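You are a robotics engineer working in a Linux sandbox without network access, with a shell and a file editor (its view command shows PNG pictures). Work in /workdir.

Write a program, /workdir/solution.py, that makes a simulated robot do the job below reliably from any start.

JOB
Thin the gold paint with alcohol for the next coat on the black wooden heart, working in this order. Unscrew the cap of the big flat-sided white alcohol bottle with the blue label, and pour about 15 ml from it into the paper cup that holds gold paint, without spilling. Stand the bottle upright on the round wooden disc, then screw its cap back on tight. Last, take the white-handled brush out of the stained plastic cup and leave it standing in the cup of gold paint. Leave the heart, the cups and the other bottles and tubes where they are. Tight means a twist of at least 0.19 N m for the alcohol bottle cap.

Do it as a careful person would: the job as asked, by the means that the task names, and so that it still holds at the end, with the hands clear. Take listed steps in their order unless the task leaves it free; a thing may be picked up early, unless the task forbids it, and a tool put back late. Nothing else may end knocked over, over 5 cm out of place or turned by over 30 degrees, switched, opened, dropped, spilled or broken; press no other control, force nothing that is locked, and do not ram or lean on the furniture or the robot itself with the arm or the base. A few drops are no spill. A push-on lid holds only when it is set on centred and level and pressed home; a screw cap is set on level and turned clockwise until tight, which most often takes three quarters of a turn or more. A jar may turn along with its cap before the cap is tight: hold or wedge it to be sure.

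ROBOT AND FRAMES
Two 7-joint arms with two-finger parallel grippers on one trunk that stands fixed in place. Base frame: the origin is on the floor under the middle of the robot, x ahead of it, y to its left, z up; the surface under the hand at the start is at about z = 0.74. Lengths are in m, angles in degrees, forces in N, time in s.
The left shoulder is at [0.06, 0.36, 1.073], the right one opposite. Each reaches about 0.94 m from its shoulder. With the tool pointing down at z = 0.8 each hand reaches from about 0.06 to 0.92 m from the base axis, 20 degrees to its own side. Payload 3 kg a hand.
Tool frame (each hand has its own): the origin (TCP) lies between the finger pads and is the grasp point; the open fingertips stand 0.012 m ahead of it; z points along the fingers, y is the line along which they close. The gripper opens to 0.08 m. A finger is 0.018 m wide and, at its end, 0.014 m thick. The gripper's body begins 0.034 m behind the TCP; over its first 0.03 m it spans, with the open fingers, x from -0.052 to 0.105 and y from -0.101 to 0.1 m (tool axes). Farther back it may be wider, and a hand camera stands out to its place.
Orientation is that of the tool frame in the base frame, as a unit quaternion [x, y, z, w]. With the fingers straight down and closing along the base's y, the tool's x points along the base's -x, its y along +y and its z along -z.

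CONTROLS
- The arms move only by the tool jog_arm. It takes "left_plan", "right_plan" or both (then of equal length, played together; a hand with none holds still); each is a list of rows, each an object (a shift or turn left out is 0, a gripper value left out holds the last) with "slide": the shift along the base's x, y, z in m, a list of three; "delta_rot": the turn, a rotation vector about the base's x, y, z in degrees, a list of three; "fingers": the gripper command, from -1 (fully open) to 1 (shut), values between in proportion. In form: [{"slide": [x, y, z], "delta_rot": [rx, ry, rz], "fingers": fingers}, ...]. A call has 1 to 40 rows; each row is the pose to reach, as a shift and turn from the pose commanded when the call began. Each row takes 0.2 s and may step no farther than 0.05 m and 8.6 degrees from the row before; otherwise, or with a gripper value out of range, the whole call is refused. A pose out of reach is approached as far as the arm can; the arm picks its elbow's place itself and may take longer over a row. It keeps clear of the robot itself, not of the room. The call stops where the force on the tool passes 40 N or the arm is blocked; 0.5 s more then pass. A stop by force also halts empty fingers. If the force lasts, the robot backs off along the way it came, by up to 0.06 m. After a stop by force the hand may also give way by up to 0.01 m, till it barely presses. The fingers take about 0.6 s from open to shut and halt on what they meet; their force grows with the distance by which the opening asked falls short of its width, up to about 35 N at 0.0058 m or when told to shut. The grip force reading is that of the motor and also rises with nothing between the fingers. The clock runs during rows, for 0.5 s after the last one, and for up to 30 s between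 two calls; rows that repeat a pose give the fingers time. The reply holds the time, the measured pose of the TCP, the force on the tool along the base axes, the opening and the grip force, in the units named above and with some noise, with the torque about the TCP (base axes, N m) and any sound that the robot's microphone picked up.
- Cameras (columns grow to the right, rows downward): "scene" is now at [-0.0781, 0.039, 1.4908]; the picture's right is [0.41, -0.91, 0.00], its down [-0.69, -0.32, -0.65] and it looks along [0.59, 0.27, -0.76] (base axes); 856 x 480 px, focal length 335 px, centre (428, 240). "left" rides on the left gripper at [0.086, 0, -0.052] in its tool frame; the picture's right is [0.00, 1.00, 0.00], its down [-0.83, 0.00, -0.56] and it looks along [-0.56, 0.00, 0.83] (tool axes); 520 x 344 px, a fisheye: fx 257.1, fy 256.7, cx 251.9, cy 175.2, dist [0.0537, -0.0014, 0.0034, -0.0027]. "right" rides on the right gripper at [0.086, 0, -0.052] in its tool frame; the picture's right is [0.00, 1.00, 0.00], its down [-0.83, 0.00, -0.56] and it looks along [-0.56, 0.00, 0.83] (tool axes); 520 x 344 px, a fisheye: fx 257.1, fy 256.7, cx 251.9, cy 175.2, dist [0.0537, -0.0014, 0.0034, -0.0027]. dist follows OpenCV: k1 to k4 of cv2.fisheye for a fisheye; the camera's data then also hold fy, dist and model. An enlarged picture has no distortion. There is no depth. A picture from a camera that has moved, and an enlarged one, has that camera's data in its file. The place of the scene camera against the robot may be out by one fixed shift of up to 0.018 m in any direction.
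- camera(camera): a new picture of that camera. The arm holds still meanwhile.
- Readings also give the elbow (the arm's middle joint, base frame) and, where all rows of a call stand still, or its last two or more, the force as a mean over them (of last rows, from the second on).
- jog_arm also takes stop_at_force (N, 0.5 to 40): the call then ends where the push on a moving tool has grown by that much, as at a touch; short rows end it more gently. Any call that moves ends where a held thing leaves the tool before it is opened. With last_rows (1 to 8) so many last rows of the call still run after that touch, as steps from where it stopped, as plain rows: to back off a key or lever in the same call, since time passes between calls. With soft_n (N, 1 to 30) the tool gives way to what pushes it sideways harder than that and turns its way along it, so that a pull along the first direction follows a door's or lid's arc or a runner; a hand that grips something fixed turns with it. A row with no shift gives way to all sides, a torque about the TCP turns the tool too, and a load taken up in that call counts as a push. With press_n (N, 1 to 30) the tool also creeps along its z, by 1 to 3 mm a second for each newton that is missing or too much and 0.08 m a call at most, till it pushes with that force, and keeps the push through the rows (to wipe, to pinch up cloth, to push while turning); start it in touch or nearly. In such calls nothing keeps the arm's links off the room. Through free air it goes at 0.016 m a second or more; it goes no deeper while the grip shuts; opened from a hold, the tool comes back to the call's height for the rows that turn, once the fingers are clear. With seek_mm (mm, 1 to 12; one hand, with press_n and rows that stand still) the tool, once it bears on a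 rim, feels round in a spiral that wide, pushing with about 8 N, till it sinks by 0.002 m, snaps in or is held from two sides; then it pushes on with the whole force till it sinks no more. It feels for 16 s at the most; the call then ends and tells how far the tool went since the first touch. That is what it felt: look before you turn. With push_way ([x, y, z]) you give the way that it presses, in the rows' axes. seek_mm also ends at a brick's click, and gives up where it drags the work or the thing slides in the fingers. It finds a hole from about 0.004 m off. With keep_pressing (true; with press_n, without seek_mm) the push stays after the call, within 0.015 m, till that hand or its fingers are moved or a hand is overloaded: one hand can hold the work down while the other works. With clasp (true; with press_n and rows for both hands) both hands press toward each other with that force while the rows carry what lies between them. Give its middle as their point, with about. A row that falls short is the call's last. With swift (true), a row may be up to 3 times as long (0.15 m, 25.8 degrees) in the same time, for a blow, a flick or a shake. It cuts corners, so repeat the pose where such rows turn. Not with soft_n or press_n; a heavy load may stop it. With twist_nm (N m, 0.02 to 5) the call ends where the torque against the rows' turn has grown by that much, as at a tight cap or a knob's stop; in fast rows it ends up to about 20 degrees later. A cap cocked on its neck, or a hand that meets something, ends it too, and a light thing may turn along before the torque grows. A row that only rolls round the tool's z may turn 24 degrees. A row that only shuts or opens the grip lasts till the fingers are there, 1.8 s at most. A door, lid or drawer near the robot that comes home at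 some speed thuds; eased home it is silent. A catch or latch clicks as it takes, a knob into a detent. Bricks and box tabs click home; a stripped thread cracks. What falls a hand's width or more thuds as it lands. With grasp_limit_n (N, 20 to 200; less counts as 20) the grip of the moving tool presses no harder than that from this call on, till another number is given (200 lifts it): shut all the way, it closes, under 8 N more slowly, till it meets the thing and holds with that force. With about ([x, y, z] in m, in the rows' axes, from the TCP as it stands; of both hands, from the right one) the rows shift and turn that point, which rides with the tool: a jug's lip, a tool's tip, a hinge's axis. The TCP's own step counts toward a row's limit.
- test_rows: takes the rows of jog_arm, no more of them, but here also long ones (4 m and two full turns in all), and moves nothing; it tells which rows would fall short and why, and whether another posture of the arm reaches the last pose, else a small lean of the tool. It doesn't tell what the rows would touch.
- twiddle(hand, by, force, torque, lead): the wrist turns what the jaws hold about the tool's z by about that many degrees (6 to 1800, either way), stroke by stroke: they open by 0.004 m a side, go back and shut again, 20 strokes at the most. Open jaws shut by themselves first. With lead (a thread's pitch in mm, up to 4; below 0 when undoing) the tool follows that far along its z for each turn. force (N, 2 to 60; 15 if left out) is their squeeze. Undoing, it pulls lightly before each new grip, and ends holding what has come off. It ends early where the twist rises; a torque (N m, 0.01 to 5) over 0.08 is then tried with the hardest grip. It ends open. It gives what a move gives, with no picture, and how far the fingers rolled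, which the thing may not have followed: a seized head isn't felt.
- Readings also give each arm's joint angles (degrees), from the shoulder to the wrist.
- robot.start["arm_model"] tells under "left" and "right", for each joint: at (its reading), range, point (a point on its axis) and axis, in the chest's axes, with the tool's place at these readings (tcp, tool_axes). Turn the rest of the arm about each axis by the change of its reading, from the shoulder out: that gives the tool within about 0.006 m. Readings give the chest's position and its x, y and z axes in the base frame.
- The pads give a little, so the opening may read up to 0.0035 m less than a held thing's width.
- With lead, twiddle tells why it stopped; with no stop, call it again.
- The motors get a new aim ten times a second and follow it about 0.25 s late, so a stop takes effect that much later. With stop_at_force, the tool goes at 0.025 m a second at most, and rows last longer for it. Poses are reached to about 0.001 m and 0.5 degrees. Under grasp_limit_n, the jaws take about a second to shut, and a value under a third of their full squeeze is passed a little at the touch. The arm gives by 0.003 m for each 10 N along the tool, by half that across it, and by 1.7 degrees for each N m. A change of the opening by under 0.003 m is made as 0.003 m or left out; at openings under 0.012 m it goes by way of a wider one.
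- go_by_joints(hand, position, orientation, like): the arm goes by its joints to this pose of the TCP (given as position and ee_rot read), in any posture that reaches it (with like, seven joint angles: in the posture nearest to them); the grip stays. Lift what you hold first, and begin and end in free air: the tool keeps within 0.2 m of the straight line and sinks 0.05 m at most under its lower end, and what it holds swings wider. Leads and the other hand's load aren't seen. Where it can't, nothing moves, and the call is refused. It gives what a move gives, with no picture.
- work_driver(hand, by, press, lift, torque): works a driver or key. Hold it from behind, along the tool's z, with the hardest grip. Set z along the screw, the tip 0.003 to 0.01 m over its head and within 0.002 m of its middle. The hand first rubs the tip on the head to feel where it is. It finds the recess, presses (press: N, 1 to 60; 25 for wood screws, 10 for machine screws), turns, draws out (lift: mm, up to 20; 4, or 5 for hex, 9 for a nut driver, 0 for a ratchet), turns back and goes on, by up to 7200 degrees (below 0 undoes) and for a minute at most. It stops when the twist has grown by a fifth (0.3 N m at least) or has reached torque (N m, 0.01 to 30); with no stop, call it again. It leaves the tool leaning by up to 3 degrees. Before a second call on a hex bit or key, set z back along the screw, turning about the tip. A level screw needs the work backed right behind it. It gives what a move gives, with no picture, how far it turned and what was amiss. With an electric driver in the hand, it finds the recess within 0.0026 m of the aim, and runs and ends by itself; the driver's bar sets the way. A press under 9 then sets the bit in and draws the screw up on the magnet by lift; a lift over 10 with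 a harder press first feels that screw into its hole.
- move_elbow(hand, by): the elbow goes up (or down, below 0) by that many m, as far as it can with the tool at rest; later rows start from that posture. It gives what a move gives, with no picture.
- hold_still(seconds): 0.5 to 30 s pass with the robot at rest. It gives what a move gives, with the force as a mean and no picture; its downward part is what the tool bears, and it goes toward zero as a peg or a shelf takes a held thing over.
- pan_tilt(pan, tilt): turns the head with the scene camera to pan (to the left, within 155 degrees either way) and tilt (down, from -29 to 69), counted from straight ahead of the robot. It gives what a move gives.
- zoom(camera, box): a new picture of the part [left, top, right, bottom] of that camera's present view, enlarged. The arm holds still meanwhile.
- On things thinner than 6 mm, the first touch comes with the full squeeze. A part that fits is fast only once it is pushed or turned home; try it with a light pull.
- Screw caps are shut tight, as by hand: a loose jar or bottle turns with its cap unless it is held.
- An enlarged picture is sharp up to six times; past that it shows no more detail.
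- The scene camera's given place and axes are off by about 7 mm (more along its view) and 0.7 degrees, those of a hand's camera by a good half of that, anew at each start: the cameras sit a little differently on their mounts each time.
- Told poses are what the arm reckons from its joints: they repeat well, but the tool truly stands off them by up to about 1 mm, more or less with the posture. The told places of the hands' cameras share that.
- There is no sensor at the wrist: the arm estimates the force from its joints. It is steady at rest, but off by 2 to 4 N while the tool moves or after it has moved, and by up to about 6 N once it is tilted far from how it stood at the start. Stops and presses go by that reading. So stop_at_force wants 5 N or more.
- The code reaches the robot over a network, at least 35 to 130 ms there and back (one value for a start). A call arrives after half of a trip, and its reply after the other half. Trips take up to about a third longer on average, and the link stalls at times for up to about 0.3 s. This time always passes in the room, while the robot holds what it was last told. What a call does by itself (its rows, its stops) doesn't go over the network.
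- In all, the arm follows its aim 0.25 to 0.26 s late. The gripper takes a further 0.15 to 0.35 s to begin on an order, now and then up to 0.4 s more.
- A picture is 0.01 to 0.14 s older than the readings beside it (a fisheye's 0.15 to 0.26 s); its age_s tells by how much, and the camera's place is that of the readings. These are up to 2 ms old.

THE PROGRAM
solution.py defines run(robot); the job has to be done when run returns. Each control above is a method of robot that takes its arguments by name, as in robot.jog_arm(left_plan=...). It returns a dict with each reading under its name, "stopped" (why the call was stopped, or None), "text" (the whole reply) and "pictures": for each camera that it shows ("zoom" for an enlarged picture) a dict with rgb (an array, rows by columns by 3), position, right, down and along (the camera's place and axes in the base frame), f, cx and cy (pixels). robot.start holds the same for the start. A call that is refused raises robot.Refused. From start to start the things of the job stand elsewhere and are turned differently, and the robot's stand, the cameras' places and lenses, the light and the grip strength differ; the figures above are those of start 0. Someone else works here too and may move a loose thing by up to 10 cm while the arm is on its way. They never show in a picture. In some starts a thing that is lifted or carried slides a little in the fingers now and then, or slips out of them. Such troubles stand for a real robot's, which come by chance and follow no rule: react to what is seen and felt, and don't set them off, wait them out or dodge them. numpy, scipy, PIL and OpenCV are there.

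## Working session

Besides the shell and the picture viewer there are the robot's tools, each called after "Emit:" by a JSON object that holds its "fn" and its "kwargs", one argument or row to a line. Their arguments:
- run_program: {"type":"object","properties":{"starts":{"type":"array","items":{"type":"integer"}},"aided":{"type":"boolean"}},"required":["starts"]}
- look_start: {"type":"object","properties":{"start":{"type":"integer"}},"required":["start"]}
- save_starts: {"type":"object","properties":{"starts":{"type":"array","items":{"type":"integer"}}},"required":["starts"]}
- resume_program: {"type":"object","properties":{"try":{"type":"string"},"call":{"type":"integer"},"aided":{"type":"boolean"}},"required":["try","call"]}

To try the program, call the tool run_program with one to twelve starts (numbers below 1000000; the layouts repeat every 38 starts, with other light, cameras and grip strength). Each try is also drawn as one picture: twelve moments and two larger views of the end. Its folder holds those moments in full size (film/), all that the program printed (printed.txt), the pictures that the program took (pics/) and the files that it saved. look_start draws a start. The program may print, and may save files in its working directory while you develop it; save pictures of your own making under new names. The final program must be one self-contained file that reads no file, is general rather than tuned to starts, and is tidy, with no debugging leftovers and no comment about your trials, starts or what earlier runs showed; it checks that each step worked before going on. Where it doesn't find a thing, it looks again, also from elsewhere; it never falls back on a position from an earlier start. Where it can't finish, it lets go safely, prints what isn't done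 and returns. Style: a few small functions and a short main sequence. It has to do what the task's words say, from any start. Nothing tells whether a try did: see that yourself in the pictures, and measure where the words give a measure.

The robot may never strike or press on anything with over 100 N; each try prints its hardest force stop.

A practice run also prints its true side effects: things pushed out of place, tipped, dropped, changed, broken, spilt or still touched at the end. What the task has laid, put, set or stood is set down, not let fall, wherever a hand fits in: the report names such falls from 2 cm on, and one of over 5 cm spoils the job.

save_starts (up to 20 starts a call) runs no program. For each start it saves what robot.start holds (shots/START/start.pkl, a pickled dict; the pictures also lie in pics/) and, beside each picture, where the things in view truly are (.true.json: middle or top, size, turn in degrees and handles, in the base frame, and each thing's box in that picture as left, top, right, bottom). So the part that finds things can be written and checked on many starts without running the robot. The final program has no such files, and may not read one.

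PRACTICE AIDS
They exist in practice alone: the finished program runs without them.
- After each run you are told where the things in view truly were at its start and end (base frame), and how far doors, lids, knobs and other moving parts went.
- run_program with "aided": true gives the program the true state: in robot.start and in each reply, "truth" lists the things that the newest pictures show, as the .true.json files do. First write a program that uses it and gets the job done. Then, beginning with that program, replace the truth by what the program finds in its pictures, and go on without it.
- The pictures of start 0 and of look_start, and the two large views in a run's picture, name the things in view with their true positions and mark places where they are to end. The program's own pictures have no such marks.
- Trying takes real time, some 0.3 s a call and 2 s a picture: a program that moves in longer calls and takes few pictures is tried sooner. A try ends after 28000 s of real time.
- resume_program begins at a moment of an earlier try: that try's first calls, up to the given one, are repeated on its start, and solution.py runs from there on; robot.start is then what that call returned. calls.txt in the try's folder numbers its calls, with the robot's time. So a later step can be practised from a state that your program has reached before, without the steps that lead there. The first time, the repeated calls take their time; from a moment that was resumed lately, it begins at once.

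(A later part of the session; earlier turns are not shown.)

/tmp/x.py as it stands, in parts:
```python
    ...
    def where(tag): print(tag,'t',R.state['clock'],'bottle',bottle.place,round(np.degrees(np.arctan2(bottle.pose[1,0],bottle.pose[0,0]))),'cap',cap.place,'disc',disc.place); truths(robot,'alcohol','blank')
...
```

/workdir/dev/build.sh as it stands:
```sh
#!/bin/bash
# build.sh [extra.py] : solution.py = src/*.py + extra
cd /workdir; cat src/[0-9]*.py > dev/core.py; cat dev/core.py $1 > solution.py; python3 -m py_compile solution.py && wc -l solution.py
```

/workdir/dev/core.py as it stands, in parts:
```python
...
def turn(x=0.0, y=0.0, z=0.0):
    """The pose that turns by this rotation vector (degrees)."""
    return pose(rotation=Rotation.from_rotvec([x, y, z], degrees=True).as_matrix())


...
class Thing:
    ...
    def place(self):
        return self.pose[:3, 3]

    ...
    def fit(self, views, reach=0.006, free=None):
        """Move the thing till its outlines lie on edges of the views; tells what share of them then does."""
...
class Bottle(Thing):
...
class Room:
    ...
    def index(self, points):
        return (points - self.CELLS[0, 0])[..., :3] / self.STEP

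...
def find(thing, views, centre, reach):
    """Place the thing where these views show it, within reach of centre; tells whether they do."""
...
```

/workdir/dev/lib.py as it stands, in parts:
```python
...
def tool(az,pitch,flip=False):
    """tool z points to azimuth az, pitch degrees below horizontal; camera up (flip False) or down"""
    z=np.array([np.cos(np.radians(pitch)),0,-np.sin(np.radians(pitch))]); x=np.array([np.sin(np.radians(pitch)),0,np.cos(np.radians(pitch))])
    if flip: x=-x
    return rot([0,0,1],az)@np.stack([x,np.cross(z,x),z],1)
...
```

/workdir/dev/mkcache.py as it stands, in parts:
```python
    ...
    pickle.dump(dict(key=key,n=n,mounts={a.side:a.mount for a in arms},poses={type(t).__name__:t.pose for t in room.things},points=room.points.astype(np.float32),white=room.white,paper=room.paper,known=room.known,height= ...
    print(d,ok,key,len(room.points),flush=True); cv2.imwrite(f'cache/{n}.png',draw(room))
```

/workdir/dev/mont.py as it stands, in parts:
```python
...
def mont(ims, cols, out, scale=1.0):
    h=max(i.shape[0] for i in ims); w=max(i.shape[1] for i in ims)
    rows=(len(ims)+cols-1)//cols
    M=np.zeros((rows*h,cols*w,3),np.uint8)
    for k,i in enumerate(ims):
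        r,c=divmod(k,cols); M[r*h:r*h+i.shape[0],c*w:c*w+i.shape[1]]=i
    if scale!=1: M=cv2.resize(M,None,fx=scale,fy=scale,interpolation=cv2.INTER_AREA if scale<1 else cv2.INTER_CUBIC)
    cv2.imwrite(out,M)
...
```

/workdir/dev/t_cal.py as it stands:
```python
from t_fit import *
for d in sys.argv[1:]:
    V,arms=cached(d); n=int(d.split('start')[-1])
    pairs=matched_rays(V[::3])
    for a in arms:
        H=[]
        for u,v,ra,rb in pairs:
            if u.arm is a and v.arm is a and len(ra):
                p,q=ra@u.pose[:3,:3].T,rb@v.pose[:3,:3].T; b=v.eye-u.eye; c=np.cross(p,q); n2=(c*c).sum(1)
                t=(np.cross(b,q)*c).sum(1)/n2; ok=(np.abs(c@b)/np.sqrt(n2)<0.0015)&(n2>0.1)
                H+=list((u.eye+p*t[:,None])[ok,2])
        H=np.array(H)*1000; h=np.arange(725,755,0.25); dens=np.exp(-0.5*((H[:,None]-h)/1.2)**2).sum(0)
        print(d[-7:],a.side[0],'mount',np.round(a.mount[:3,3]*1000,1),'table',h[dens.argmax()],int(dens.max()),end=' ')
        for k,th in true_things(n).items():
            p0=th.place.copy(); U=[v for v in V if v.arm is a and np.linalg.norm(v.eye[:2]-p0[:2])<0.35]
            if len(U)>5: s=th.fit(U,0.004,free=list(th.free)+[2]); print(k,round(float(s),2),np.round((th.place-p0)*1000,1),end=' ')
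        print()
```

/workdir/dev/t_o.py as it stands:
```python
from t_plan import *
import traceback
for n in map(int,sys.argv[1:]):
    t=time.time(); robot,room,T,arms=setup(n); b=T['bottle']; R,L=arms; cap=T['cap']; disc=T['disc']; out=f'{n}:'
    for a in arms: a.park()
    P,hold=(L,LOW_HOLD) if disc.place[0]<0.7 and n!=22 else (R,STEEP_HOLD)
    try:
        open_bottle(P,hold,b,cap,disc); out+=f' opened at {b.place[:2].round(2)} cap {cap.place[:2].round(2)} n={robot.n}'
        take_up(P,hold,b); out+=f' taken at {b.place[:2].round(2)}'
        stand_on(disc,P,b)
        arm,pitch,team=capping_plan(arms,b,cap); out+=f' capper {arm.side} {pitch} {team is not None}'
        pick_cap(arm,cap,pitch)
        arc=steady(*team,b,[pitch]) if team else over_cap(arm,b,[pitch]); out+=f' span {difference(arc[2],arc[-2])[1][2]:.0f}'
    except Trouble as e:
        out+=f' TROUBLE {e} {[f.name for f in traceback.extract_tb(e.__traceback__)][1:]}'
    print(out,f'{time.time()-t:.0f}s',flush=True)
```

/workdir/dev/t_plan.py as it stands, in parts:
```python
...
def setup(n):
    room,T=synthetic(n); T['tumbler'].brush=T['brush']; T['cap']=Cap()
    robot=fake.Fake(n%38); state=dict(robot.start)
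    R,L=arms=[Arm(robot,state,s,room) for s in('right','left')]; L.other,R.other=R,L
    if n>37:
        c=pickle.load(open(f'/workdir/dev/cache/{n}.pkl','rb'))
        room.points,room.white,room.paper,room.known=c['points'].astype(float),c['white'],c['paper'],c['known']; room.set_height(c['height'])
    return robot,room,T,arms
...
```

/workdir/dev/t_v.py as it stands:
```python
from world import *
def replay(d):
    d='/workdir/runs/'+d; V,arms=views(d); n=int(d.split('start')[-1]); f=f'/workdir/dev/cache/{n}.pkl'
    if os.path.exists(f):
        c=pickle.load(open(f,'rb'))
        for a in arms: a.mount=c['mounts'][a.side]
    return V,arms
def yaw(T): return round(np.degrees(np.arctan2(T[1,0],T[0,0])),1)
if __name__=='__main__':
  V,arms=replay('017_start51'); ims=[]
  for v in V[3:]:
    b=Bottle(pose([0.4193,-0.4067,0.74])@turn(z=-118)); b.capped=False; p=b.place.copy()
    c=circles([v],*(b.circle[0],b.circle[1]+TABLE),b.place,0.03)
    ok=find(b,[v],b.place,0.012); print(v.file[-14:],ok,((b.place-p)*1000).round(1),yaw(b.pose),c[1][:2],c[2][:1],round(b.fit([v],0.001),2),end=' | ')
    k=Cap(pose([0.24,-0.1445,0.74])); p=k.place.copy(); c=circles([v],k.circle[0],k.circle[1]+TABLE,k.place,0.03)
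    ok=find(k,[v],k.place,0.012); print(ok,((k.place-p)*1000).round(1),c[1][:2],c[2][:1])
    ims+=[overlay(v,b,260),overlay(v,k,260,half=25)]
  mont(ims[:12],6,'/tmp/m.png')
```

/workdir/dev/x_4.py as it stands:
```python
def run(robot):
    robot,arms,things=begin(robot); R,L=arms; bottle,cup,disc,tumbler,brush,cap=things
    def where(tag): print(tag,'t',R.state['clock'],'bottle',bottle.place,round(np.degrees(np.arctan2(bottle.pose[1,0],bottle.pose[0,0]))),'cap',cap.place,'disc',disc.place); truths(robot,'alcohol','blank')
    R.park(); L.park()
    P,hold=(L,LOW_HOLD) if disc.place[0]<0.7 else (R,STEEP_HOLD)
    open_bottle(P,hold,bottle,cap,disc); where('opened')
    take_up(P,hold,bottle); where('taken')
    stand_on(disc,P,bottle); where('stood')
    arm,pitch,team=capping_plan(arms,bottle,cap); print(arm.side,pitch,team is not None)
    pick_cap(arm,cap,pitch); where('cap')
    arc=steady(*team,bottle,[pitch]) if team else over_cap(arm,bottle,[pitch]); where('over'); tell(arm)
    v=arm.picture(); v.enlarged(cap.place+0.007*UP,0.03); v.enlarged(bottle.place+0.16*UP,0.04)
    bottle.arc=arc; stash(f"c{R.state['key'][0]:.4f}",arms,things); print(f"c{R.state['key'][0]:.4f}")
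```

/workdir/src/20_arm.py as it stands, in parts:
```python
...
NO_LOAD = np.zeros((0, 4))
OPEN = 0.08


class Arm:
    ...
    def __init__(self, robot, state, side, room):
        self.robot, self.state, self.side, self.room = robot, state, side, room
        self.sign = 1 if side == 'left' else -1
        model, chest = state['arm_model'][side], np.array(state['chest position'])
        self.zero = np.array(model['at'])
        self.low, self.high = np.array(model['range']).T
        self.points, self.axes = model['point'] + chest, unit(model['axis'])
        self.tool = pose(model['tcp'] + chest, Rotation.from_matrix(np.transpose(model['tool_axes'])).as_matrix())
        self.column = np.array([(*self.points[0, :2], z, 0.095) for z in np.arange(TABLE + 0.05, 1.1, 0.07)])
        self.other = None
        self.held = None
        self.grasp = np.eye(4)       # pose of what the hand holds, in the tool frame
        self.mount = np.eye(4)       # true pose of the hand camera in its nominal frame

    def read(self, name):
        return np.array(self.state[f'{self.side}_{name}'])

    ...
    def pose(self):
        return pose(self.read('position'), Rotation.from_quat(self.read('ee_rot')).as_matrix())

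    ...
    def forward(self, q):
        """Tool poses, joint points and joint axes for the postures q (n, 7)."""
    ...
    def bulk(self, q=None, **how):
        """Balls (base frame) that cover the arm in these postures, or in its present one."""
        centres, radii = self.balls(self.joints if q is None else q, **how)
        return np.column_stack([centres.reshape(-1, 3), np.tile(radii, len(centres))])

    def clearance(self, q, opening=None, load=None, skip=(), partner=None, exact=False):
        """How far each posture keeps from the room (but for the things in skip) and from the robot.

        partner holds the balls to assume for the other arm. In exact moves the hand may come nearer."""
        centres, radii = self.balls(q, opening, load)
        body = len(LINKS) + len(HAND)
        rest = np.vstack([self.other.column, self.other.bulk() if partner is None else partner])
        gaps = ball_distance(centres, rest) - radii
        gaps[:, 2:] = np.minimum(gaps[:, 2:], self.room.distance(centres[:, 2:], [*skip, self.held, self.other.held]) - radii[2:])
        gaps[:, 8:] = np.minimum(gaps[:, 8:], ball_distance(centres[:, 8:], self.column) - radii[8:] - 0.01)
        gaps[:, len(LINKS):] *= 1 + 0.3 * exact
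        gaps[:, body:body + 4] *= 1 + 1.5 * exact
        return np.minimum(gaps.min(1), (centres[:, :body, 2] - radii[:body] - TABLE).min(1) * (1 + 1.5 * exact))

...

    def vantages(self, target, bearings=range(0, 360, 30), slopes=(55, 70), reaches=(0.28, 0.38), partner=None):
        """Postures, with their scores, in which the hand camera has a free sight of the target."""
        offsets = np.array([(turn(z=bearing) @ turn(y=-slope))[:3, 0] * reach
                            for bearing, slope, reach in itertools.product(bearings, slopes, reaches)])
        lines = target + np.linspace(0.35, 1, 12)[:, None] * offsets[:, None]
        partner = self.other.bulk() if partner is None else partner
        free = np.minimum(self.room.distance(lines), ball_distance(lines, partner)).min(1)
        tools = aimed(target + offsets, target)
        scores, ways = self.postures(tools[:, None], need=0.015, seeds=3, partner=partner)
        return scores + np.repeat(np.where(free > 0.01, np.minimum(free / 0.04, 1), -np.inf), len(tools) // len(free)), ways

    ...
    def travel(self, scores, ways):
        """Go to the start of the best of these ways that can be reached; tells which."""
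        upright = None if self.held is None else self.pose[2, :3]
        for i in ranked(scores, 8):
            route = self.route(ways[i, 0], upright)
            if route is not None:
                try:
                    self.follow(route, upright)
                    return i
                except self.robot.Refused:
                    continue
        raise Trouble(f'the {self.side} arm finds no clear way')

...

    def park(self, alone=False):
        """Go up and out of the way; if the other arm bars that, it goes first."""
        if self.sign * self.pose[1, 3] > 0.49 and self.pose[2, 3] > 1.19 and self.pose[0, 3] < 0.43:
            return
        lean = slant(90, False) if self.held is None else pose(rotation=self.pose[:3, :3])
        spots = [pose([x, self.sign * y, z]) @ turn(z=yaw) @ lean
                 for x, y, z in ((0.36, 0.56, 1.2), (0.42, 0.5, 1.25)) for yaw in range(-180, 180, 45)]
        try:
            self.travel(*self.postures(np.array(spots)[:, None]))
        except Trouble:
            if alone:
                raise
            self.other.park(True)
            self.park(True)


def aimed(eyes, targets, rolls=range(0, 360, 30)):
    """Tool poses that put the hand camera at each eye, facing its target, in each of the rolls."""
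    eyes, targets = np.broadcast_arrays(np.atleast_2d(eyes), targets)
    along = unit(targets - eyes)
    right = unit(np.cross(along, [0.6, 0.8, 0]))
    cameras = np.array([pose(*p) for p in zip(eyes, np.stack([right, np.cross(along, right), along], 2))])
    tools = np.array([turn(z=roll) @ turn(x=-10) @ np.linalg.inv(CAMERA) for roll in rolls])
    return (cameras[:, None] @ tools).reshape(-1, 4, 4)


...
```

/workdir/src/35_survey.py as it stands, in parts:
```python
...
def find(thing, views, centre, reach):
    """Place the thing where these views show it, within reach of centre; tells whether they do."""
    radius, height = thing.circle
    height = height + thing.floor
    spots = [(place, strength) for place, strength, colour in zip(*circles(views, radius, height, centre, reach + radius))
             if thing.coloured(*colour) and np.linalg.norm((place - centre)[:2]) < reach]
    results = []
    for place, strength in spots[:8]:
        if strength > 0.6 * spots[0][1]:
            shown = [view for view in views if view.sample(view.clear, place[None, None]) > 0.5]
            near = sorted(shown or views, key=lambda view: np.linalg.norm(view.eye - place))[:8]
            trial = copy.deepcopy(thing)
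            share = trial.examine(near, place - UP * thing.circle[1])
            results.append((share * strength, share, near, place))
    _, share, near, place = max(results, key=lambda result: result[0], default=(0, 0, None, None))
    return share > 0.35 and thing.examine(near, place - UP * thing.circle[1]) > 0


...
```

```bash
cd /workdir/dev; (OMP_NUM_THREADS=1 /tmp/py t_cal.py ../runs/012_start{38,41,43,46,47,51} > /tmp/o1 2>&1 &  OMP_NUM_THREADS=1 /tmp/py t_cal.py ../runs/012_start{55,61,64,69,74,75} > /tmp/o2 2>&1; wait); cat /tmp/o1 /tmp/o2; cat > /tmp/a.py <<'E'
from t_v import *
V,arms=replay('018_start51')
for k in (0,2):
  W=V[k:k+2]
  b=Bottle(pose([0.93,0.114,0.74])@turn(z=92)) if k==0 else Bottle(pose([0.403,-0.382,0.74])@turn(z=61))
  p=b.place.copy(); print(W[0].arm.mount.round(4), W[0].tool.round(3),[t for t in W[1].state['truth'] if 'alco' in t['name']])
  ok=find(b,W,b.place,0.012); print(ok,((b.place-p)*1000).round(1),yaw(b.pose),b.fit(W,0.001))
mont([cv2.imread(f'cache/{n}.png') for n in (41,55,64,74,75,61)],3,'/tmp/m.png')
E
/tmp/py /tmp/a.py
```

```text
start38 l mount [-3.6  0.2 -1.3] table 741.0 55 disc 0.87 [ 1.2  0.9 -1. ] cup 0.94 [0.9 2.1 2. ] bottle 0.75 [2.1 1.6 1.6] 
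start38 r mount [0.3 0.2 3. ] table 739.5 22 disc 0.73 [ 0.9  1.9 -3.9] 
start41 l mount [-1.6 -4.5  4.4] table 739.5 192 
start41 r mount [-0.3 -1.3 -3.7] table 739.75 38 disc 0.82 [ 0.3 -0.2  0.3] cup 0.94 [ 0.9 -0.   1. ] bottle 0.68 [-0.1 -0.3  1. ] 
start43 l mount [ 5.6 -4.7  7.4] table 739.25 19 disc 0.85 [-0.5  0.4 -2.4] cup 0.97 [-0.1  1.4  0.5] bottle 0.74 [ 0.1  2.2 -0.5] 
start43 r mount [  5.4   1.5 -10.4] table 740.25 90 disc 0.79 [ 0.1 -0.9 -0.9] cup 0.98 [ 0.2 -0.5  1. ] 
start46 l mount [-2.9  1.7  1.9] table 740.5 14 disc 0.87 [-0.8  1.2 -1. ] cup 0.99 [-1.   0.7  0.7] bottle 0.67 [-1.8  1.3  0.7] 
start46 r mount [ 0.9 -0.5  1.2] table 740.25 27 disc 0.64 [-1.9 -1.4 -0.4] cup 0.97 [-1.3 -0.4 -2.1] 
start47 l mount [-1.3  0.  13.6] table 741.75 9 disc 0.76 [-0.7  1.5 -5.2] cup 0.99 [-0.9  2.5 -0.3] 
start47 r mount [-1.7 -1.4 -3.2] table 740.25 237 disc 0.68 [ 0.4 -1.6  1. ] cup 0.91 [0.  0.5 0.2] 
start51 l mount [ 2.1 -0.9 -3.4] table 741.75 12 cup 0.97 [ 2.8  0.5 -0.3] bottle 0.69 [4.2 1.7 0.7] 
start51 r mount [-0.4  3.  -4.1] table 740.0 126 disc 0.75 [ 0.3 -0.2 -1.7] 
start55 l mount [-3.2  0.3 -6.5] table 740.0 146 
start55 r mount [-1.6 -1.5 -9.3] table 739.0 48 disc 0.73 [ 1.2  0.5 -1.3] cup 0.95 [0.6 0.3 1. ] bottle 0.62 [-0.2 -0.1  0.8] 
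start61 l mount [-0.1  0.6  6.2] table 739.0 26 disc 0.82 [-0.5 -0.2  0.6] cup 1.0 [-0.3 -1.4  0.8] bottle 0.76 [-0.3 -1.3 -0.4] 
start61 r mount [-0.8  1.7  5.2] table 740.5 212 bottle 0.63 [-0.3  0.2 -0.2] 
start64 l mount [1.3 1.4 7.2] table 740.75 178 
start64 r mount [-0.1  0.1 -3.5] table 739.25 59 disc 0.82 [ 0.5  0.  -4.7] cup 0.98 [ 0.1 -0.8  0.8] bottle 0.7 [-0.1 -1.  -0.5] 
start69 l mount [0.4 0.3 0.1] table 739.25 9 disc 0.78 [ 0.5 -1.9 -0.5] cup 0.97 [ 1.2 -2.8 -0.7] bottle 0.62 [ 0.8 -2.5  0.4] 
start69 r mount [1.8 1.6 2. ] table 740.0 215 
start74 l mount [-4.   1.3 -1.2] table 740.5 189 
start74 r mount [ 3.   1.8 -3.9] table 738.25 20 disc 0.74 [-0.5  0.3 -2.5] cup 0.96 [-0.6  0.4 -0.3] bottle 0.61 [-0.9  0.2  0.3] 
start75 l mount [-0.8  0.5  2.3] table 740.75 153 
start75 r mount [-2.3  0.7 -4.6] table 737.75 116 disc 0.79 [ 1.2  0.7 -1.4] cup 0.92 [0.9 0.7 0.6] bottle 0.71 [ 0.4  0.6 -0.5] 
[[ 1.     -0.0051 -0.0008  0.0021]
 [ 0.0052  1.      0.0049 -0.0009]
 [ 0.0008 -0.0049  1.     -0.0034]
 [ 0.      0.      0.      1.    ]] [[ 0.613  0.018  0.79   0.931]
 [ 0.011 -1.     0.014  0.116]
 [ 0.79  -0.    -0.613  0.969]
 [ 0.     0.     0.     1.   ]] [{'name': 'alcohol bottle', 'centre': [0.93, 0.114, 0.823], 'size': [0.076, 0.051, 0.166], 'yaw': 92.0, 'tilt': 0, 'foot_top_z': [0.74, 0.906]}, {'name': 'alcohol bottle cap', 'centre': [0.93, 0.114, 0.902], 'size': [0.029, 0.029, 0.015], 'yaw': 92.0, 'tilt': 0, 'foot_top_z': [0.894, 0.909]}]
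True [3.9 0.1 0. ] 90.2 0.49728748
[[ 1.      0.0045 -0.0026 -0.0004]
 [-0.0044  1.      0.0052  0.003 ]
 [ 0.0026 -0.0052  1.     -0.0041]
 [ 0.      0.      0.      1.    ]] [[-0.245  0.965 -0.088  0.415]
 [ 0.908  0.26   0.328 -0.409]
 [ 0.34   0.    -0.94   0.974]
 [ 0.     0.     0.     1.   ]] [{'name': 'alcohol bottle', 'centre': [0.403, -0.382, 0.823], 'size': [0.076, 0.051, 0.166], 'yaw': 61.0, 'tilt': 0, 'foot_top_z': [0.74, 0.906]}, {'name': 'alcohol bottle cap', 'centre': [0.403, -0.382, 0.902], 'size': [0.029, 0.029, 0.015], 'yaw': 61.0, 'tilt': 0, 'foot_top_z': [0.894, 0.909]}]
True [0.  0.7 0. ] 61.4 0.3666194
```

View /tmp/m.png

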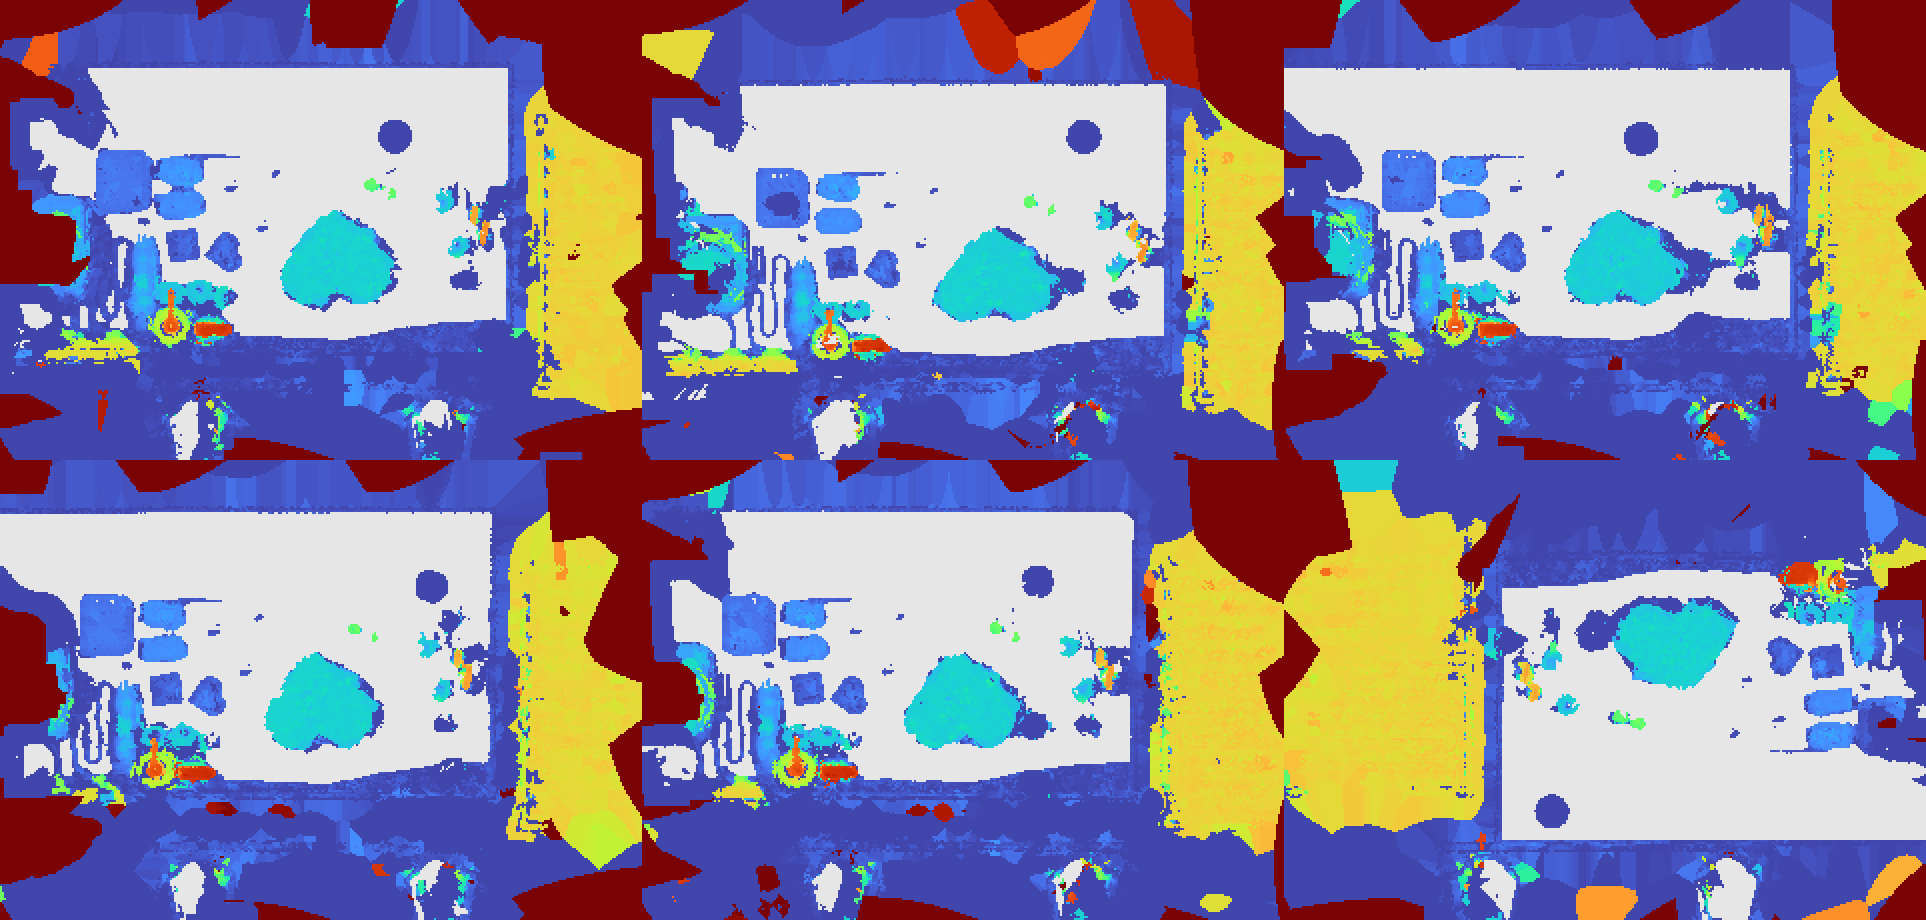

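```bash
cd /workdir; python3 - <<'E'
import re
p='src/20_arm.py'; s=open(p).read()
a=s.index("    def park(self, alone=False):"); b=s.index("def aimed(")
s=s[:a]+'''    def park(self, alone=False):
        """Go up and out of the way; if the other arm bars that, it goes first."""
        try:
            if np.abs(self.joints - PARKED).max() > 8:
                self.travel(np.zeros(1), PARKED[None, None])
        except Trouble:
            if alone:
                raise
            self.other.park(True)
            self.park(True)


'''+s[b:]
s=s.replace("OPEN = 0.08\n","OPEN = 0.08\nPARKED = np.array([-40, -38, 0, 132, 0, 86, -40.0])\n")
s=s.replace("        self.other = None\n        self.held = None\n","        self.rest = self.bulk(PARKED, opening=OPEN, load=NO_LOAD)\n        self.other = None\n        self.held = None\n")
s=s.replace("upright = None if self.held is None else self.pose[2, :3]","upright = self.pose[2, :3] if isinstance(self.held, Bottle) else None")
open(p,'w').write(s)
for p in ('src/50_open.py','src/55_carry.py'):
    s=open(p).read(); s=s.replace('other.column','other.rest'); open(p,'w').write(s)
p='src/35_survey.py'; s=open(p).read()
s=s.replace("return share > 0.35 and","return share > (0.2 if reach < 0.02 else 0.35) and")
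open(p,'w').write(s)
E
dev/build.sh; cat > /tmp/a.py <<'E'
from t_plan import *
robot,room,T,arms=setup(51)
for a in arms: print(a.forward(PARKED)[0][0].round(2), a.forward(PARKED)[1][0,3], a.rest.min(0), a.rest.max(0))
E
/tmp/py /tmp/a.py; (OMP_NUM_THREADS=1 /tmp/py t_o.py 41 55 64 74 75 61 > /tmp/o1 2>&1 &  OMP_NUM_THREADS=1 /tmp/py t_o.py 38 43 46 47 69 22 > /tmp/o2 2>&1; wait); cat /tmp/o1 /tmp/o2
```

```text
1301 solution.py
[[-1.    0.    0.    0.33]
 [ 0.    1.   -0.   -0.58]
 [-0.   -0.   -1.    1.22]
 [ 0.    0.    0.    1.  ]] [-0.0392 -0.277   1.3726] [-0.089  -0.6665  1.0728  0.012 ] [ 0.365  -0.2349  1.4761  0.08  ]
[[-1.    0.    0.    0.33]
 [ 0.    1.    0.    0.58]
 [-0.    0.   -1.    1.22]
 [ 0.    0.    0.    1.  ]] [-0.0393  0.2765  1.3726] [-0.0891  0.2343  1.0728  0.012 ] [0.3651 0.666  1.4762 0.08  ]
41: opened at [ 0.39 -0.24] cap [0.73 0.15] n=106 taken at [ 0.39 -0.24] capper right 70 False span -40 61s
55: opened at [0.63 0.06] cap [ 0.35 -0.31] n=110 taken at [0.63 0.06] capper right 70 False span -40 60s
64: opened at [0.75 0.05] cap [ 0.89 -0.39] n=105 taken at [0.75 0.05] capper right 55 False span -40 61s
   travel failed left finite 0 of 576 best -inf own gap [0.077] goal gap  [-40. -38.   0. 132.   0.  86. -40.] [0. 0. 0. 0. 0. 0. 0.] [0.33 0.58 1.22]
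74: opened at [ 0.44 -0.2 ] cap [0.77 0.18] n=97 taken at [ 0.44 -0.2 ] TROUBLE the left arm finds no clear way ['stand_on', 'approach', 'travel', 'travel'] 58s
   travel failed left finite 0 of 576 best -inf own gap [0.07] goal gap  [-40. -38.   0. 132.   0.  86. -40.] [0. 0. 0. 0. 0. 0. 0.] [0.33 0.58 1.22]
75: opened at [0.79 0.11] cap [0.8  0.24] n=113 taken at [0.79 0.11] TROUBLE the left arm finds no clear way ['stand_on', 'approach', 'travel', 'travel'] 42s
61: opened at [ 0.49 -0.31] cap [ 0.38 -0.01] n=104 taken at [ 0.49 -0.31] capper right 90 True span -40 82s
38: opened at [ 0.41 -0.02] cap [ 0.68 -0.11] n=84 taken at [ 0.41 -0.02] capper right 90 True span -40 78s
43: opened at [ 0.47 -0.29] cap [ 0.35 -0.19] n=107 taken at [ 0.47 -0.29] capper right 90 True span -40 74s
46: opened at [ 0.64 -0.2 ] cap [ 0.5  -0.11] n=109 taken at [ 0.64 -0.2 ] capper right 90 True span -40 75s
47: opened at [ 0.53 -0.24] cap [ 0.38 -0.32] n=109 taken at [ 0.53 -0.24] capper right 90 True span -40 74s
69: opened at [ 0.47 -0.23] cap [ 0.35 -0.08] n=112 taken at [ 0.47 -0.23] capper right 90 True span -40 74s
22: opened at [ 0.41 -0.23] cap [ 0.31 -0.23] n=114 taken at [ 0.41 -0.23] capper left 90 True span -80 61s
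```

```bash
cd /workdir; python3 - <<'E'
p='src/20_arm.py'; s=open(p).read()
s=s.replace("slopes=(55, 70), reaches=(0.28, 0.38), partner=None):","slopes=(45, 60, 75), reaches=(0.28, 0.38, 0.52), partner=None):")
s=s.replace("""        return scores + np.repeat(np.where(free > 0.01, np.minimum(free / 0.04, 1), -np.inf), len(tools) // len(free)), ways""",
"""        merits = np.where(free > 0.01, np.minimum(free / 0.04, 1), -np.inf) - 4 * np.linalg.norm(offsets, axis=1)
        return scores + np.repeat(merits, len(tools) // len(free)), ways""")
open(p,'w').write(s)
E
cat dev/x_common.py dev/x_4.py > /tmp/x.py; dev/build.sh /tmp/x.py
```

```text
1348 solution.py
```

Emit:
{"fn": "run_program", "kwargs": {
  "starts": [51,43,55],
  "aided": true
}}

```text
start 51: the program ran to its end; ended at 392 s after 208 calls; force stops 0; side effects: alcohol bottle is still touched; alcohol bottle/cap is still touched; picture: runs/019_start51/film.png
truly, at the start (base frame, m): alcohol bottle middle [0.93, 0.114, 0.823], turned 92.0 degrees; gold paint cup middle [0.499, 0.133, 0.768], turned 99.0 degrees; round blank middle [0.35, -0.15, 0.743], turned -14.0 degrees; art brush middle [0.822, 0.133, 0.814], turned 179.0 degrees; gold paint flip lid middle [0.532, -0.154, 0.836], turned to -0.0 degrees (shut 0.0, open 150.0); pearl paint flip lid middle [0.557, -0.098, 0.836], turned to -0.0 degrees (shut 0.0, open 150.0); gold paint cap middle [0.532, -0.154, 0.824], turned -1.0 degrees; pearl paint cap middle [0.557, -0.098, 0.824], turned -5.0 degrees; gold paint bottle middle [0.532, -0.154, 0.784], turned -1.0 degrees; pearl paint bottle middle [0.557, -0.098, 0.784], turned -5.0 degrees; red paint tube middle [0.623, 0.16, 0.83], turned 173.0 degrees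; texture paste tube middle [0.68, 0.189, 0.837], turned 169.0 degrees; red stir stick middle [0.577, 0.046, 0.791], turned -20.0 degrees; portion cup middle [0.694, -0.17, 0.766], turned 161.0 degrees; tube cap middle [0.623, 0.16, 0.751], turned 173.0 degrees; red paint cup middle [0.585, 0.061, 0.768], turned -6.0 degrees
truly, at the end (base frame, m): alcohol bottle middle [0.36, -0.153, 0.829], turned -85.0 degrees; gold paint cup middle [0.499, 0.133, 0.768], turned 99.0 degrees; round blank middle [0.35, -0.15, 0.743], turned -14.0 degrees; art brush middle [0.822, 0.133, 0.814], turned 179.0 degrees; alcohol bottle cap middle [0.354, -0.151, 0.978], turned 27.0 degrees; gold paint cap middle [0.532, -0.154, 0.824], turned -1.0 degrees; gold paint flip lid middle [0.532, -0.154, 0.836], turned to -0.0 degrees (shut 0.0, open 150.0); gold paint bottle middle [0.532, -0.154, 0.784], turned -1.0 degrees; pearl paint flip lid middle [0.557, -0.098, 0.836], turned to -0.0 degrees (shut 0.0, open 150.0); pearl paint cap middle [0.557, -0.098, 0.824], turned -5.0 degrees; pearl paint bottle middle [0.557, -0.098, 0.784], turned -5.0 degrees; red stir stick middle [0.577, 0.046, 0.791], turned -20.0 degrees; red paint cup middle [0.585, 0.061, 0.768], turned -6.0 degrees; portion cup middle [0.694, -0.17, 0.766], turned 161.0 degrees; portion cup middle [0.691, -0.299, 0.766], turned 157.0 degrees; red paint tube middle [0.623, 0.16, 0.83], turned 173.0 degrees
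truly, parts that move: gold paint flip lid turns from 0 (shut) to 150 (open) degrees: -0 at the start, -0 to -0 on the way, -0 at the end; pearl paint flip lid turns from 0 (shut) to 150 (open) degrees: -0 at the start, -0 to -0 on the way, -0 at the end; box lid turns from 0 (shut) to 170 (open) degrees: -0 at the start, -0 to -0 on the way, -0 at the end
.74  ] 104 cap [0.36  0.054 0.74 ] disc [ 0.3508 -0.15    0.74  ]
   truth {'name': 'alcohol bottle', 'centre': [0.412, -0.282, 0.823], 'yaw': -80.0, 'tilt': 0, 'foot_top_z': [0.74, 0.906]}
   truth {'name': 'round blank', 'centre': [0.35, -0.15, 0.743], 'yaw': -14.0, 'tilt': 0, 'foot_top_z': [0.74, 0.746]}
   truth {'name': 'alcohol bottle cap', 'centre': [0.358, 0.055, 0.747], 'yaw': 42.0, 'tilt': 0, 'foot_top_z': [0.74, 0.755]}
taken t 311.0 bottle [ 0.4093 -0.285   0.8235] -85 cap [0.36  0.054 0.74 ] disc [ 0.3508 -0.15    0.74  ]
   truth {'name': 'alcohol bottle', 'centre': [0.411, -0.282, 0.903], 'yaw': -80.0, 'tilt': 0, 'foot_top_z': [0.82, 0.986]}
   truth {'name': 'round blank', 'centre': [0.35, -0.15, 0.743], 'yaw': -14.0, 'tilt': 0, 'foot_top_z': [0.74, 0.746]}
   truth {'name': 'alcohol bottle cap', 'centre': [0.358, 0.055, 0.747], 'yaw': 42.0, 'tilt': 0, 'foot_top_z': [0.74, 0.755]}
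stood t 341.2 bottle [ 0.3548 -0.1527  0.746 ] -90 cap [0.36  0.054 0.74 ] disc [ 0.3548 -0.1527  0.74  ]
   truth {'name': 'alcohol bottle', 'centre': [0.36, -0.153, 0.829], 'yaw': -85.0, 'tilt': 0, 'foot_top_z': [0.746, 0.912]}
   truth {'name': 'round blank', 'centre': [0.35, -0.15, 0.743], 'yaw': -14.0, 'tilt': 0, 'foot_top_z': [0.74, 0.746]}
   truth {'name': 'alcohol bottle cap', 'centre': [0.358, 0.055, 0.747], 'yaw': 42.0, 'tilt': 0, 'foot_top_z': [0.74, 0.755]}
right 90 True
cap t 358.4 bottle [ 0.3548 -0.1527  0.746 ] -90 cap [0.3585 0.0542 0.7998] disc [ 0.3548 -0.1527  0.74  ]
   truth {'name': 'alcohol bottle', 'centre': [0.36, -0.153, 0.829], 'yaw': -85.0, 'tilt': 0, 'foot_top_z': [0.746, 0.912]}
   truth {'name': 'round blank', 'centre': [0.35, -0.15, 0.743], 'yaw': -14.0, 'tilt': 0, 'foot_top_z': [0.74, 0.746]}
   truth {'name': 'alcohol bottle cap', 'centre': [0.357, 0.055, 0.807], 'yaw': 42.0, 'tilt': 0, 'foot_top_z': [0.8, 0.815]}
over t 390.3 bottle [ 0.3616 -0.1545  0.746 ] -92 cap [ 0.355  -0.1524  0.9702] disc [ 0.3548 -0.1527  0.74  ]
   truth {'name': 'alcohol bottle', 'centre': [0.36, -0.153, 0.829], 'yaw': -85.0, 'tilt': 0, 'foot_top_z': [0.746, 0.912]}
   truth {'name': 'round blank', 'centre': [0.35, -0.15, 0.743], 'yaw': -14.0, 'tilt': 0, 'foot_top_z': [0.74, 0.746]}
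   truth {'name': 'alcohol bottle cap', 'centre': [0.354, -0.151, 0.978], 'yaw': 27.0, 'tilt': 0, 'foot_top_z': [0.971, 0.986]}
   t=390.3 right p=[ 0.355  -0.1522  0.9836] q=[-68.  80. 110. 152. -67.  91. -49.] F=[-0.5  0.5 -1.2] T=[ 0.07 -0.08 -0.04] open=0.028
c0.3743

start 43: the program crashed; ended at 339 s after 179 calls; force stops 0; side effects: none; picture: runs/019_start43/film.png
truly, at the start (base frame, m): alcohol bottle middle [0.936, 0.164, 0.823], turned -101.0 degrees; gold paint cup middle [0.719, -0.009, 0.768], turned 84.0 degrees; round blank middle [0.261, -0.014, 0.743], turned -50.0 degrees; art brush middle [0.822, 0.133, 0.814], turned 179.0 degrees; gold paint flip lid middle [0.532, -0.154, 0.836], turned to -0.0 degrees (shut 0.0, open 150.0); pearl paint flip lid middle [0.557, -0.098, 0.836], turned to -0.0 degrees (shut 0.0, open 150.0); gold paint cap middle [0.532, -0.154, 0.824], turned -1.0 degrees; pearl paint cap middle [0.557, -0.098, 0.824], turned -5.0 degrees; red paint tube middle [0.623, 0.16, 0.83], turned 173.0 degrees; texture paste tube middle [0.68, 0.189, 0.837], turned 169.0 degrees; gold paint bottle middle [0.532, -0.154, 0.784], turned -1.0 degrees; pearl paint bottle middle [0.557, -0.098, 0.784], turned -5.0 degrees; tube cap middle [0.623, 0.16, 0.751], turned 173.0 degrees; red stir stick middle [0.577, 0.046, 0.791], turned -20.0 degrees; tube cap middle [0.68, 0.189, 0.754], turned 169.0 degrees; portion cup middle [0.694, -0.17, 0.766], turned 161.0 degrees
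truly, at the end (base frame, m): alcohol bottle middle [0.266, -0.019, 0.829], turned -133.0 degrees; gold paint cup middle [0.719, -0.009, 0.768], turned 84.0 degrees; round blank middle [0.261, -0.014, 0.743], turned -50.0 degrees; art brush middle [0.822, 0.133, 0.814], turned 179.0 degrees; alcohol bottle cap middle [0.312, -0.175, 0.747], turned 113.0 degrees; gold paint cap middle [0.532, -0.154, 0.824], turned -1.0 degrees; gold paint flip lid middle [0.532, -0.154, 0.836], turned to -0.0 degrees (shut 0.0, open 150.0); gold paint bottle middle [0.532, -0.154, 0.784], turned -1.0 degrees; pearl paint cap middle [0.557, -0.098, 0.824], turned -5.0 degrees; pearl paint flip lid middle [0.557, -0.098, 0.836], turned to -0.0 degrees (shut 0.0, open 150.0); pearl paint bottle middle [0.557, -0.098, 0.784], turned -5.0 degrees; red stir stick middle [0.577, 0.046, 0.791], turned -20.0 degrees; portion cup middle [0.694, -0.17, 0.766], turned 161.0 degrees; red paint cup middle [0.585, 0.061, 0.768], turned -6.0 degrees; portion cup middle [0.691, -0.299, 0.766], turned 157.0 degrees; tote lid middle [0.525, 0.645, 0.886], turned -90.0 degrees
truly, parts that move: gold paint flip lid turns from 0 (shut) to 150 (open) degrees: -0 at the start, -0 to -0 on the way, -0 at the end; pearl paint flip lid turns from 0 (shut) to 150 (open) degrees: -0 at the start, -0 to -0 on the way, -0 at the end; box lid turns from 0 (shut) to 170 (open) degrees: -0 at the start, -0 to -0 on the way, -0 at the end
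tre': [0.442, -0.289, 0.823], 'yaw': -80.0, 'tilt': 0, 'foot_top_z': [0.74, 0.906]}
   truth {'name': 'round blank', 'centre': [0.261, -0.014, 0.743], 'yaw': -50.0, 'tilt': 0, 'foot_top_z': [0.74, 0.746]}
   truth {'name': 'alcohol bottle cap', 'centre': [0.312, -0.175, 0.747], 'yaw': 113.0, 'tilt': 0, 'foot_top_z': [0.74, 0.755]}
taken t 279.6 bottle [ 0.4411 -0.289   0.8193] -82 cap [ 0.312 -0.174  0.74 ] disc [ 0.2609 -0.0138  0.74  ]
   truth {'name': 'alcohol bottle', 'centre': [0.441, -0.289, 0.903], 'yaw': -79.0, 'tilt': 0, 'foot_top_z': [0.82, 0.986]}
   truth {'name': 'round blank', 'centre': [0.261, -0.014, 0.743], 'yaw': -50.0, 'tilt': 0, 'foot_top_z': [0.74, 0.746]}
   truth {'name': 'alcohol bottle cap', 'centre': [0.312, -0.175, 0.747], 'yaw': 113.0, 'tilt': 0, 'foot_top_z': [0.74, 0.755]}
stood t 317.2 bottle [ 0.2637 -0.0185  0.746 ] -135 cap [ 0.312 -0.174  0.74 ] disc [ 0.2637 -0.0185  0.74  ]
   truth {'name': 'alcohol bottle', 'centre': [0.266, -0.019, 0.829], 'yaw': -133.0, 'tilt': 0, 'foot_top_z': [0.746, 0.912]}
   truth {'name': 'round blank', 'centre': [0.261, -0.014, 0.743], 'yaw': -50.0, 'tilt': 0, 'foot_top_z': [0.74, 0.746]}
   truth {'name': 'alcohol bottle cap', 'centre': [0.312, -0.175, 0.747], 'yaw': 113.0, 'tilt': 0, 'foot_top_z': [0.74, 0.755]}
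right 90 True
  REFUSED go_by_joints it found no way there; nothing moved
  REFUSED go_by_joints it found no way there; nothing moved
  REFUSED go_by_joints it found no way there; nothing moved
  REFUSED go_by_joints it found no way there; nothing moved
  REFUSED go_by_joints it found no way there; nothing moved
  REFUSED go_by_joints it found no way there; nothing moved
  REFUSED go_by_joints it found no way there; nothing moved
  REFUSED go_by_joints it found no way there; nothing moved
Traceback (most recent call last):
  File "solution.py", line 1345, in run
    pick_cap(arm,cap,pitch); where('cap')
    ~~~~~~~~^^^^^^^^^^^^^^^
  File "solution.py", line 1298, in pick_cap
    i = approach(arm, cap, paths, need=0.006, seeds=40)
  File "solution.py", line 1002, in approach
    i = arm.travel(scores + merits, ways)
  File "solution.py", line 315, in travel
    raise Trouble(f'the {self.side} arm finds no clear way')
<run_path>.Trouble: the right arm finds no clear way

start 55: the program crashed; ended at 274 s after 137 calls; force stops 0; side effects: alcohol bottle is still touched; picture: runs/019_start55/film.png
truly, at the start (base frame, m): alcohol bottle middle [0.237, -0.344, 0.823], turned 101.0 degrees; gold paint cup middle [0.49, -0.324, 0.768], turned 2.0 degrees; round blank middle [0.91, -0.36, 0.743], turned 123.0 degrees; art brush middle [0.428, -0.483, 0.814], turned -1.0 degrees; texture paste tube middle [0.571, -0.539, 0.837], turned -11.0 degrees; alcohol bottle cap middle [0.237, -0.344, 0.902], turned 101.0 degrees; painted heart middle [0.503, -0.093, 0.795], turned 90.0 degrees; silver stir stick middle [0.518, -0.454, 0.791], turned -93.0 degrees; portion cup middle [0.436, -0.028, 0.766], turned -37.0 degrees; stained cup middle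 [0.428, -0.457, 0.771], turned 159.0 degrees; red paint tube middle [0.627, -0.51, 0.83], turned -7.0 degrees; alcohol sprayer trigger middle [0.285, 0.244, 0.92], turned to -0.0 degrees (shut 0.0, open 20.0); silver paint cup middle [0.536, -0.455, 0.768], turned 166.0 degrees; portion cup middle [0.445, -0.188, 0.766], turned -28.0 degrees; portion cup middle [0.556, -0.179, 0.766], turned -19.0 degrees; tube cap middle [0.57, -0.539, 0.754], turned -11.0 degrees
truly, at the end (base frame, m): alcohol bottle middle [0.644, 0.059, 0.903], turned 122.0 degrees; gold paint cup middle [0.49, -0.324, 0.768], turned 2.0 degrees; round blank middle [0.91, -0.36, 0.743], turned 123.0 degrees; art brush middle [0.428, -0.483, 0.814], turned -1.0 degrees; portion cup middle [0.559, -0.051, 0.766], turned -23.0 degrees; alcohol bottle cap middle [0.661, 0.179, 0.747], turned -43.0 degrees; painted heart middle [0.503, -0.093, 0.795], turned 90.0 degrees; gold paint flip lid middle [0.718, -0.196, 0.836], turned to -0.0 degrees (shut 0.0, open 150.0); gold paint cap middle [0.718, -0.196, 0.824], turned 180.0 degrees; gold paint bottle middle [0.718, -0.196, 0.784], turned 180.0 degrees; portion cup middle [0.556, -0.179, 0.766], turned -19.0 degrees; small heart middle [0.513, 0.248, 0.743], turned -170.0 degrees; pearl paint flip lid middle [0.693, -0.252, 0.836], turned to -0.0 degrees (shut 0.0, open 150.0); pearl paint cap middle [0.693, -0.252, 0.824], turned 175.0 degrees; pearl paint bottle middle [0.693, -0.252, 0.784], turned 175.0 degrees; craft brush middle [0.801, 0.278, 0.744], turned 0.0 degrees
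truly, parts that move: alcohol sprayer trigger turns from 0 (shut) to 20 (open) degrees: -0 at the start, -0 to -0 on the way, -0 at the end; gold paint flip lid turns from 0 (shut) to 150 (open) degrees: -0 at the start, -0 to -0 on the way, -0 at the end; pearl paint flip lid turns from 0 (shut) to 150 (open) degrees: -0 at the start, -0 to -0 on the way, -0 at the end; medium pump slides from 0 (shut) to 13 (open) mm: -0 at the start, -0 to -0 on the way, -0 at the end; heat tool switch turns from 9 (shut) to -9 (open) degrees: 9 at the start, 9 to 9 on the way, 9 at the end; box lid turns from 0 (shut) to 170 (open) degrees: -0 at the start, -0 to -0 on the way, -0 at the end
opened t 252.6 bottle [0.6457 0.0545 0.74  ] 120 cap [0.66 0.18 0.74] disc [ 0.9109 -0.3597  0.74  ]
   truth {'name': 'alcohol bottle', 'centre': [0.641, 0.058, 0.823], 'yaw': 121.0, 'tilt': 0, 'foot_top_z': [0.74, 0.906]}
   truth {'name': 'round blank', 'centre': [0.91, -0.36, 0.743], 'yaw': 123.0, 'tilt': 0, 'foot_top_z': [0.74, 0.746]}
   truth {'name': 'alcohol bottle cap', 'centre': [0.661, 0.179, 0.747], 'yaw': -43.0, 'tilt': 0, 'foot_top_z': [0.74, 0.755]}
   truth {'name': 'alcohol sprayer trigger', 'centre': [0.285, 0.244, 0.92], 'handles': [[0.285, 0.238, 0.915]], 'moves': 'turns', 'axis': [1.0, 0.0, 0.0], 'pivot': [0.285, 0.249, 0.943], 'now': -0.0, 'shut_open': [0.0, 20.0]}
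   truth {'name': 'alcohol sprayer', 'centre': [0.285, 0.275, 0.852], 'yaw': 90.0, 'tilt': 0, 'foot_top_z': [0.74, 0.965]}
solution.py:925: RuntimeWarning: divide by zero encountered in divide
  return grid[peaks][order], strength[peaks][order], (within[peaks][:, 3:] / within[peaks][:, :1])[order]
solution.py:925: RuntimeWarning: invalid value encountered in divide
  return grid[peaks][order], strength[peaks][order], (within[peaks][:, 3:] / within[peaks][:, :1])[order]
Traceback (most recent call last):
  File "solution.py", line 1342, in run
    take_up(P,hold,bottle); where('taken')
    ~~~~~~~^^^^^^^^^^^^^^^
  File "solution.py", line 1267, in take_up
    take(pourer, hold, bottle)
    ~~~~^^^^^^^^^^^^^^^^^^^^^^
  File "solution.py", line 1253, in take
    raise Trouble('the bottle slides in the fingers')
<run_path>.Trouble: the bottle slides in the fingers
```

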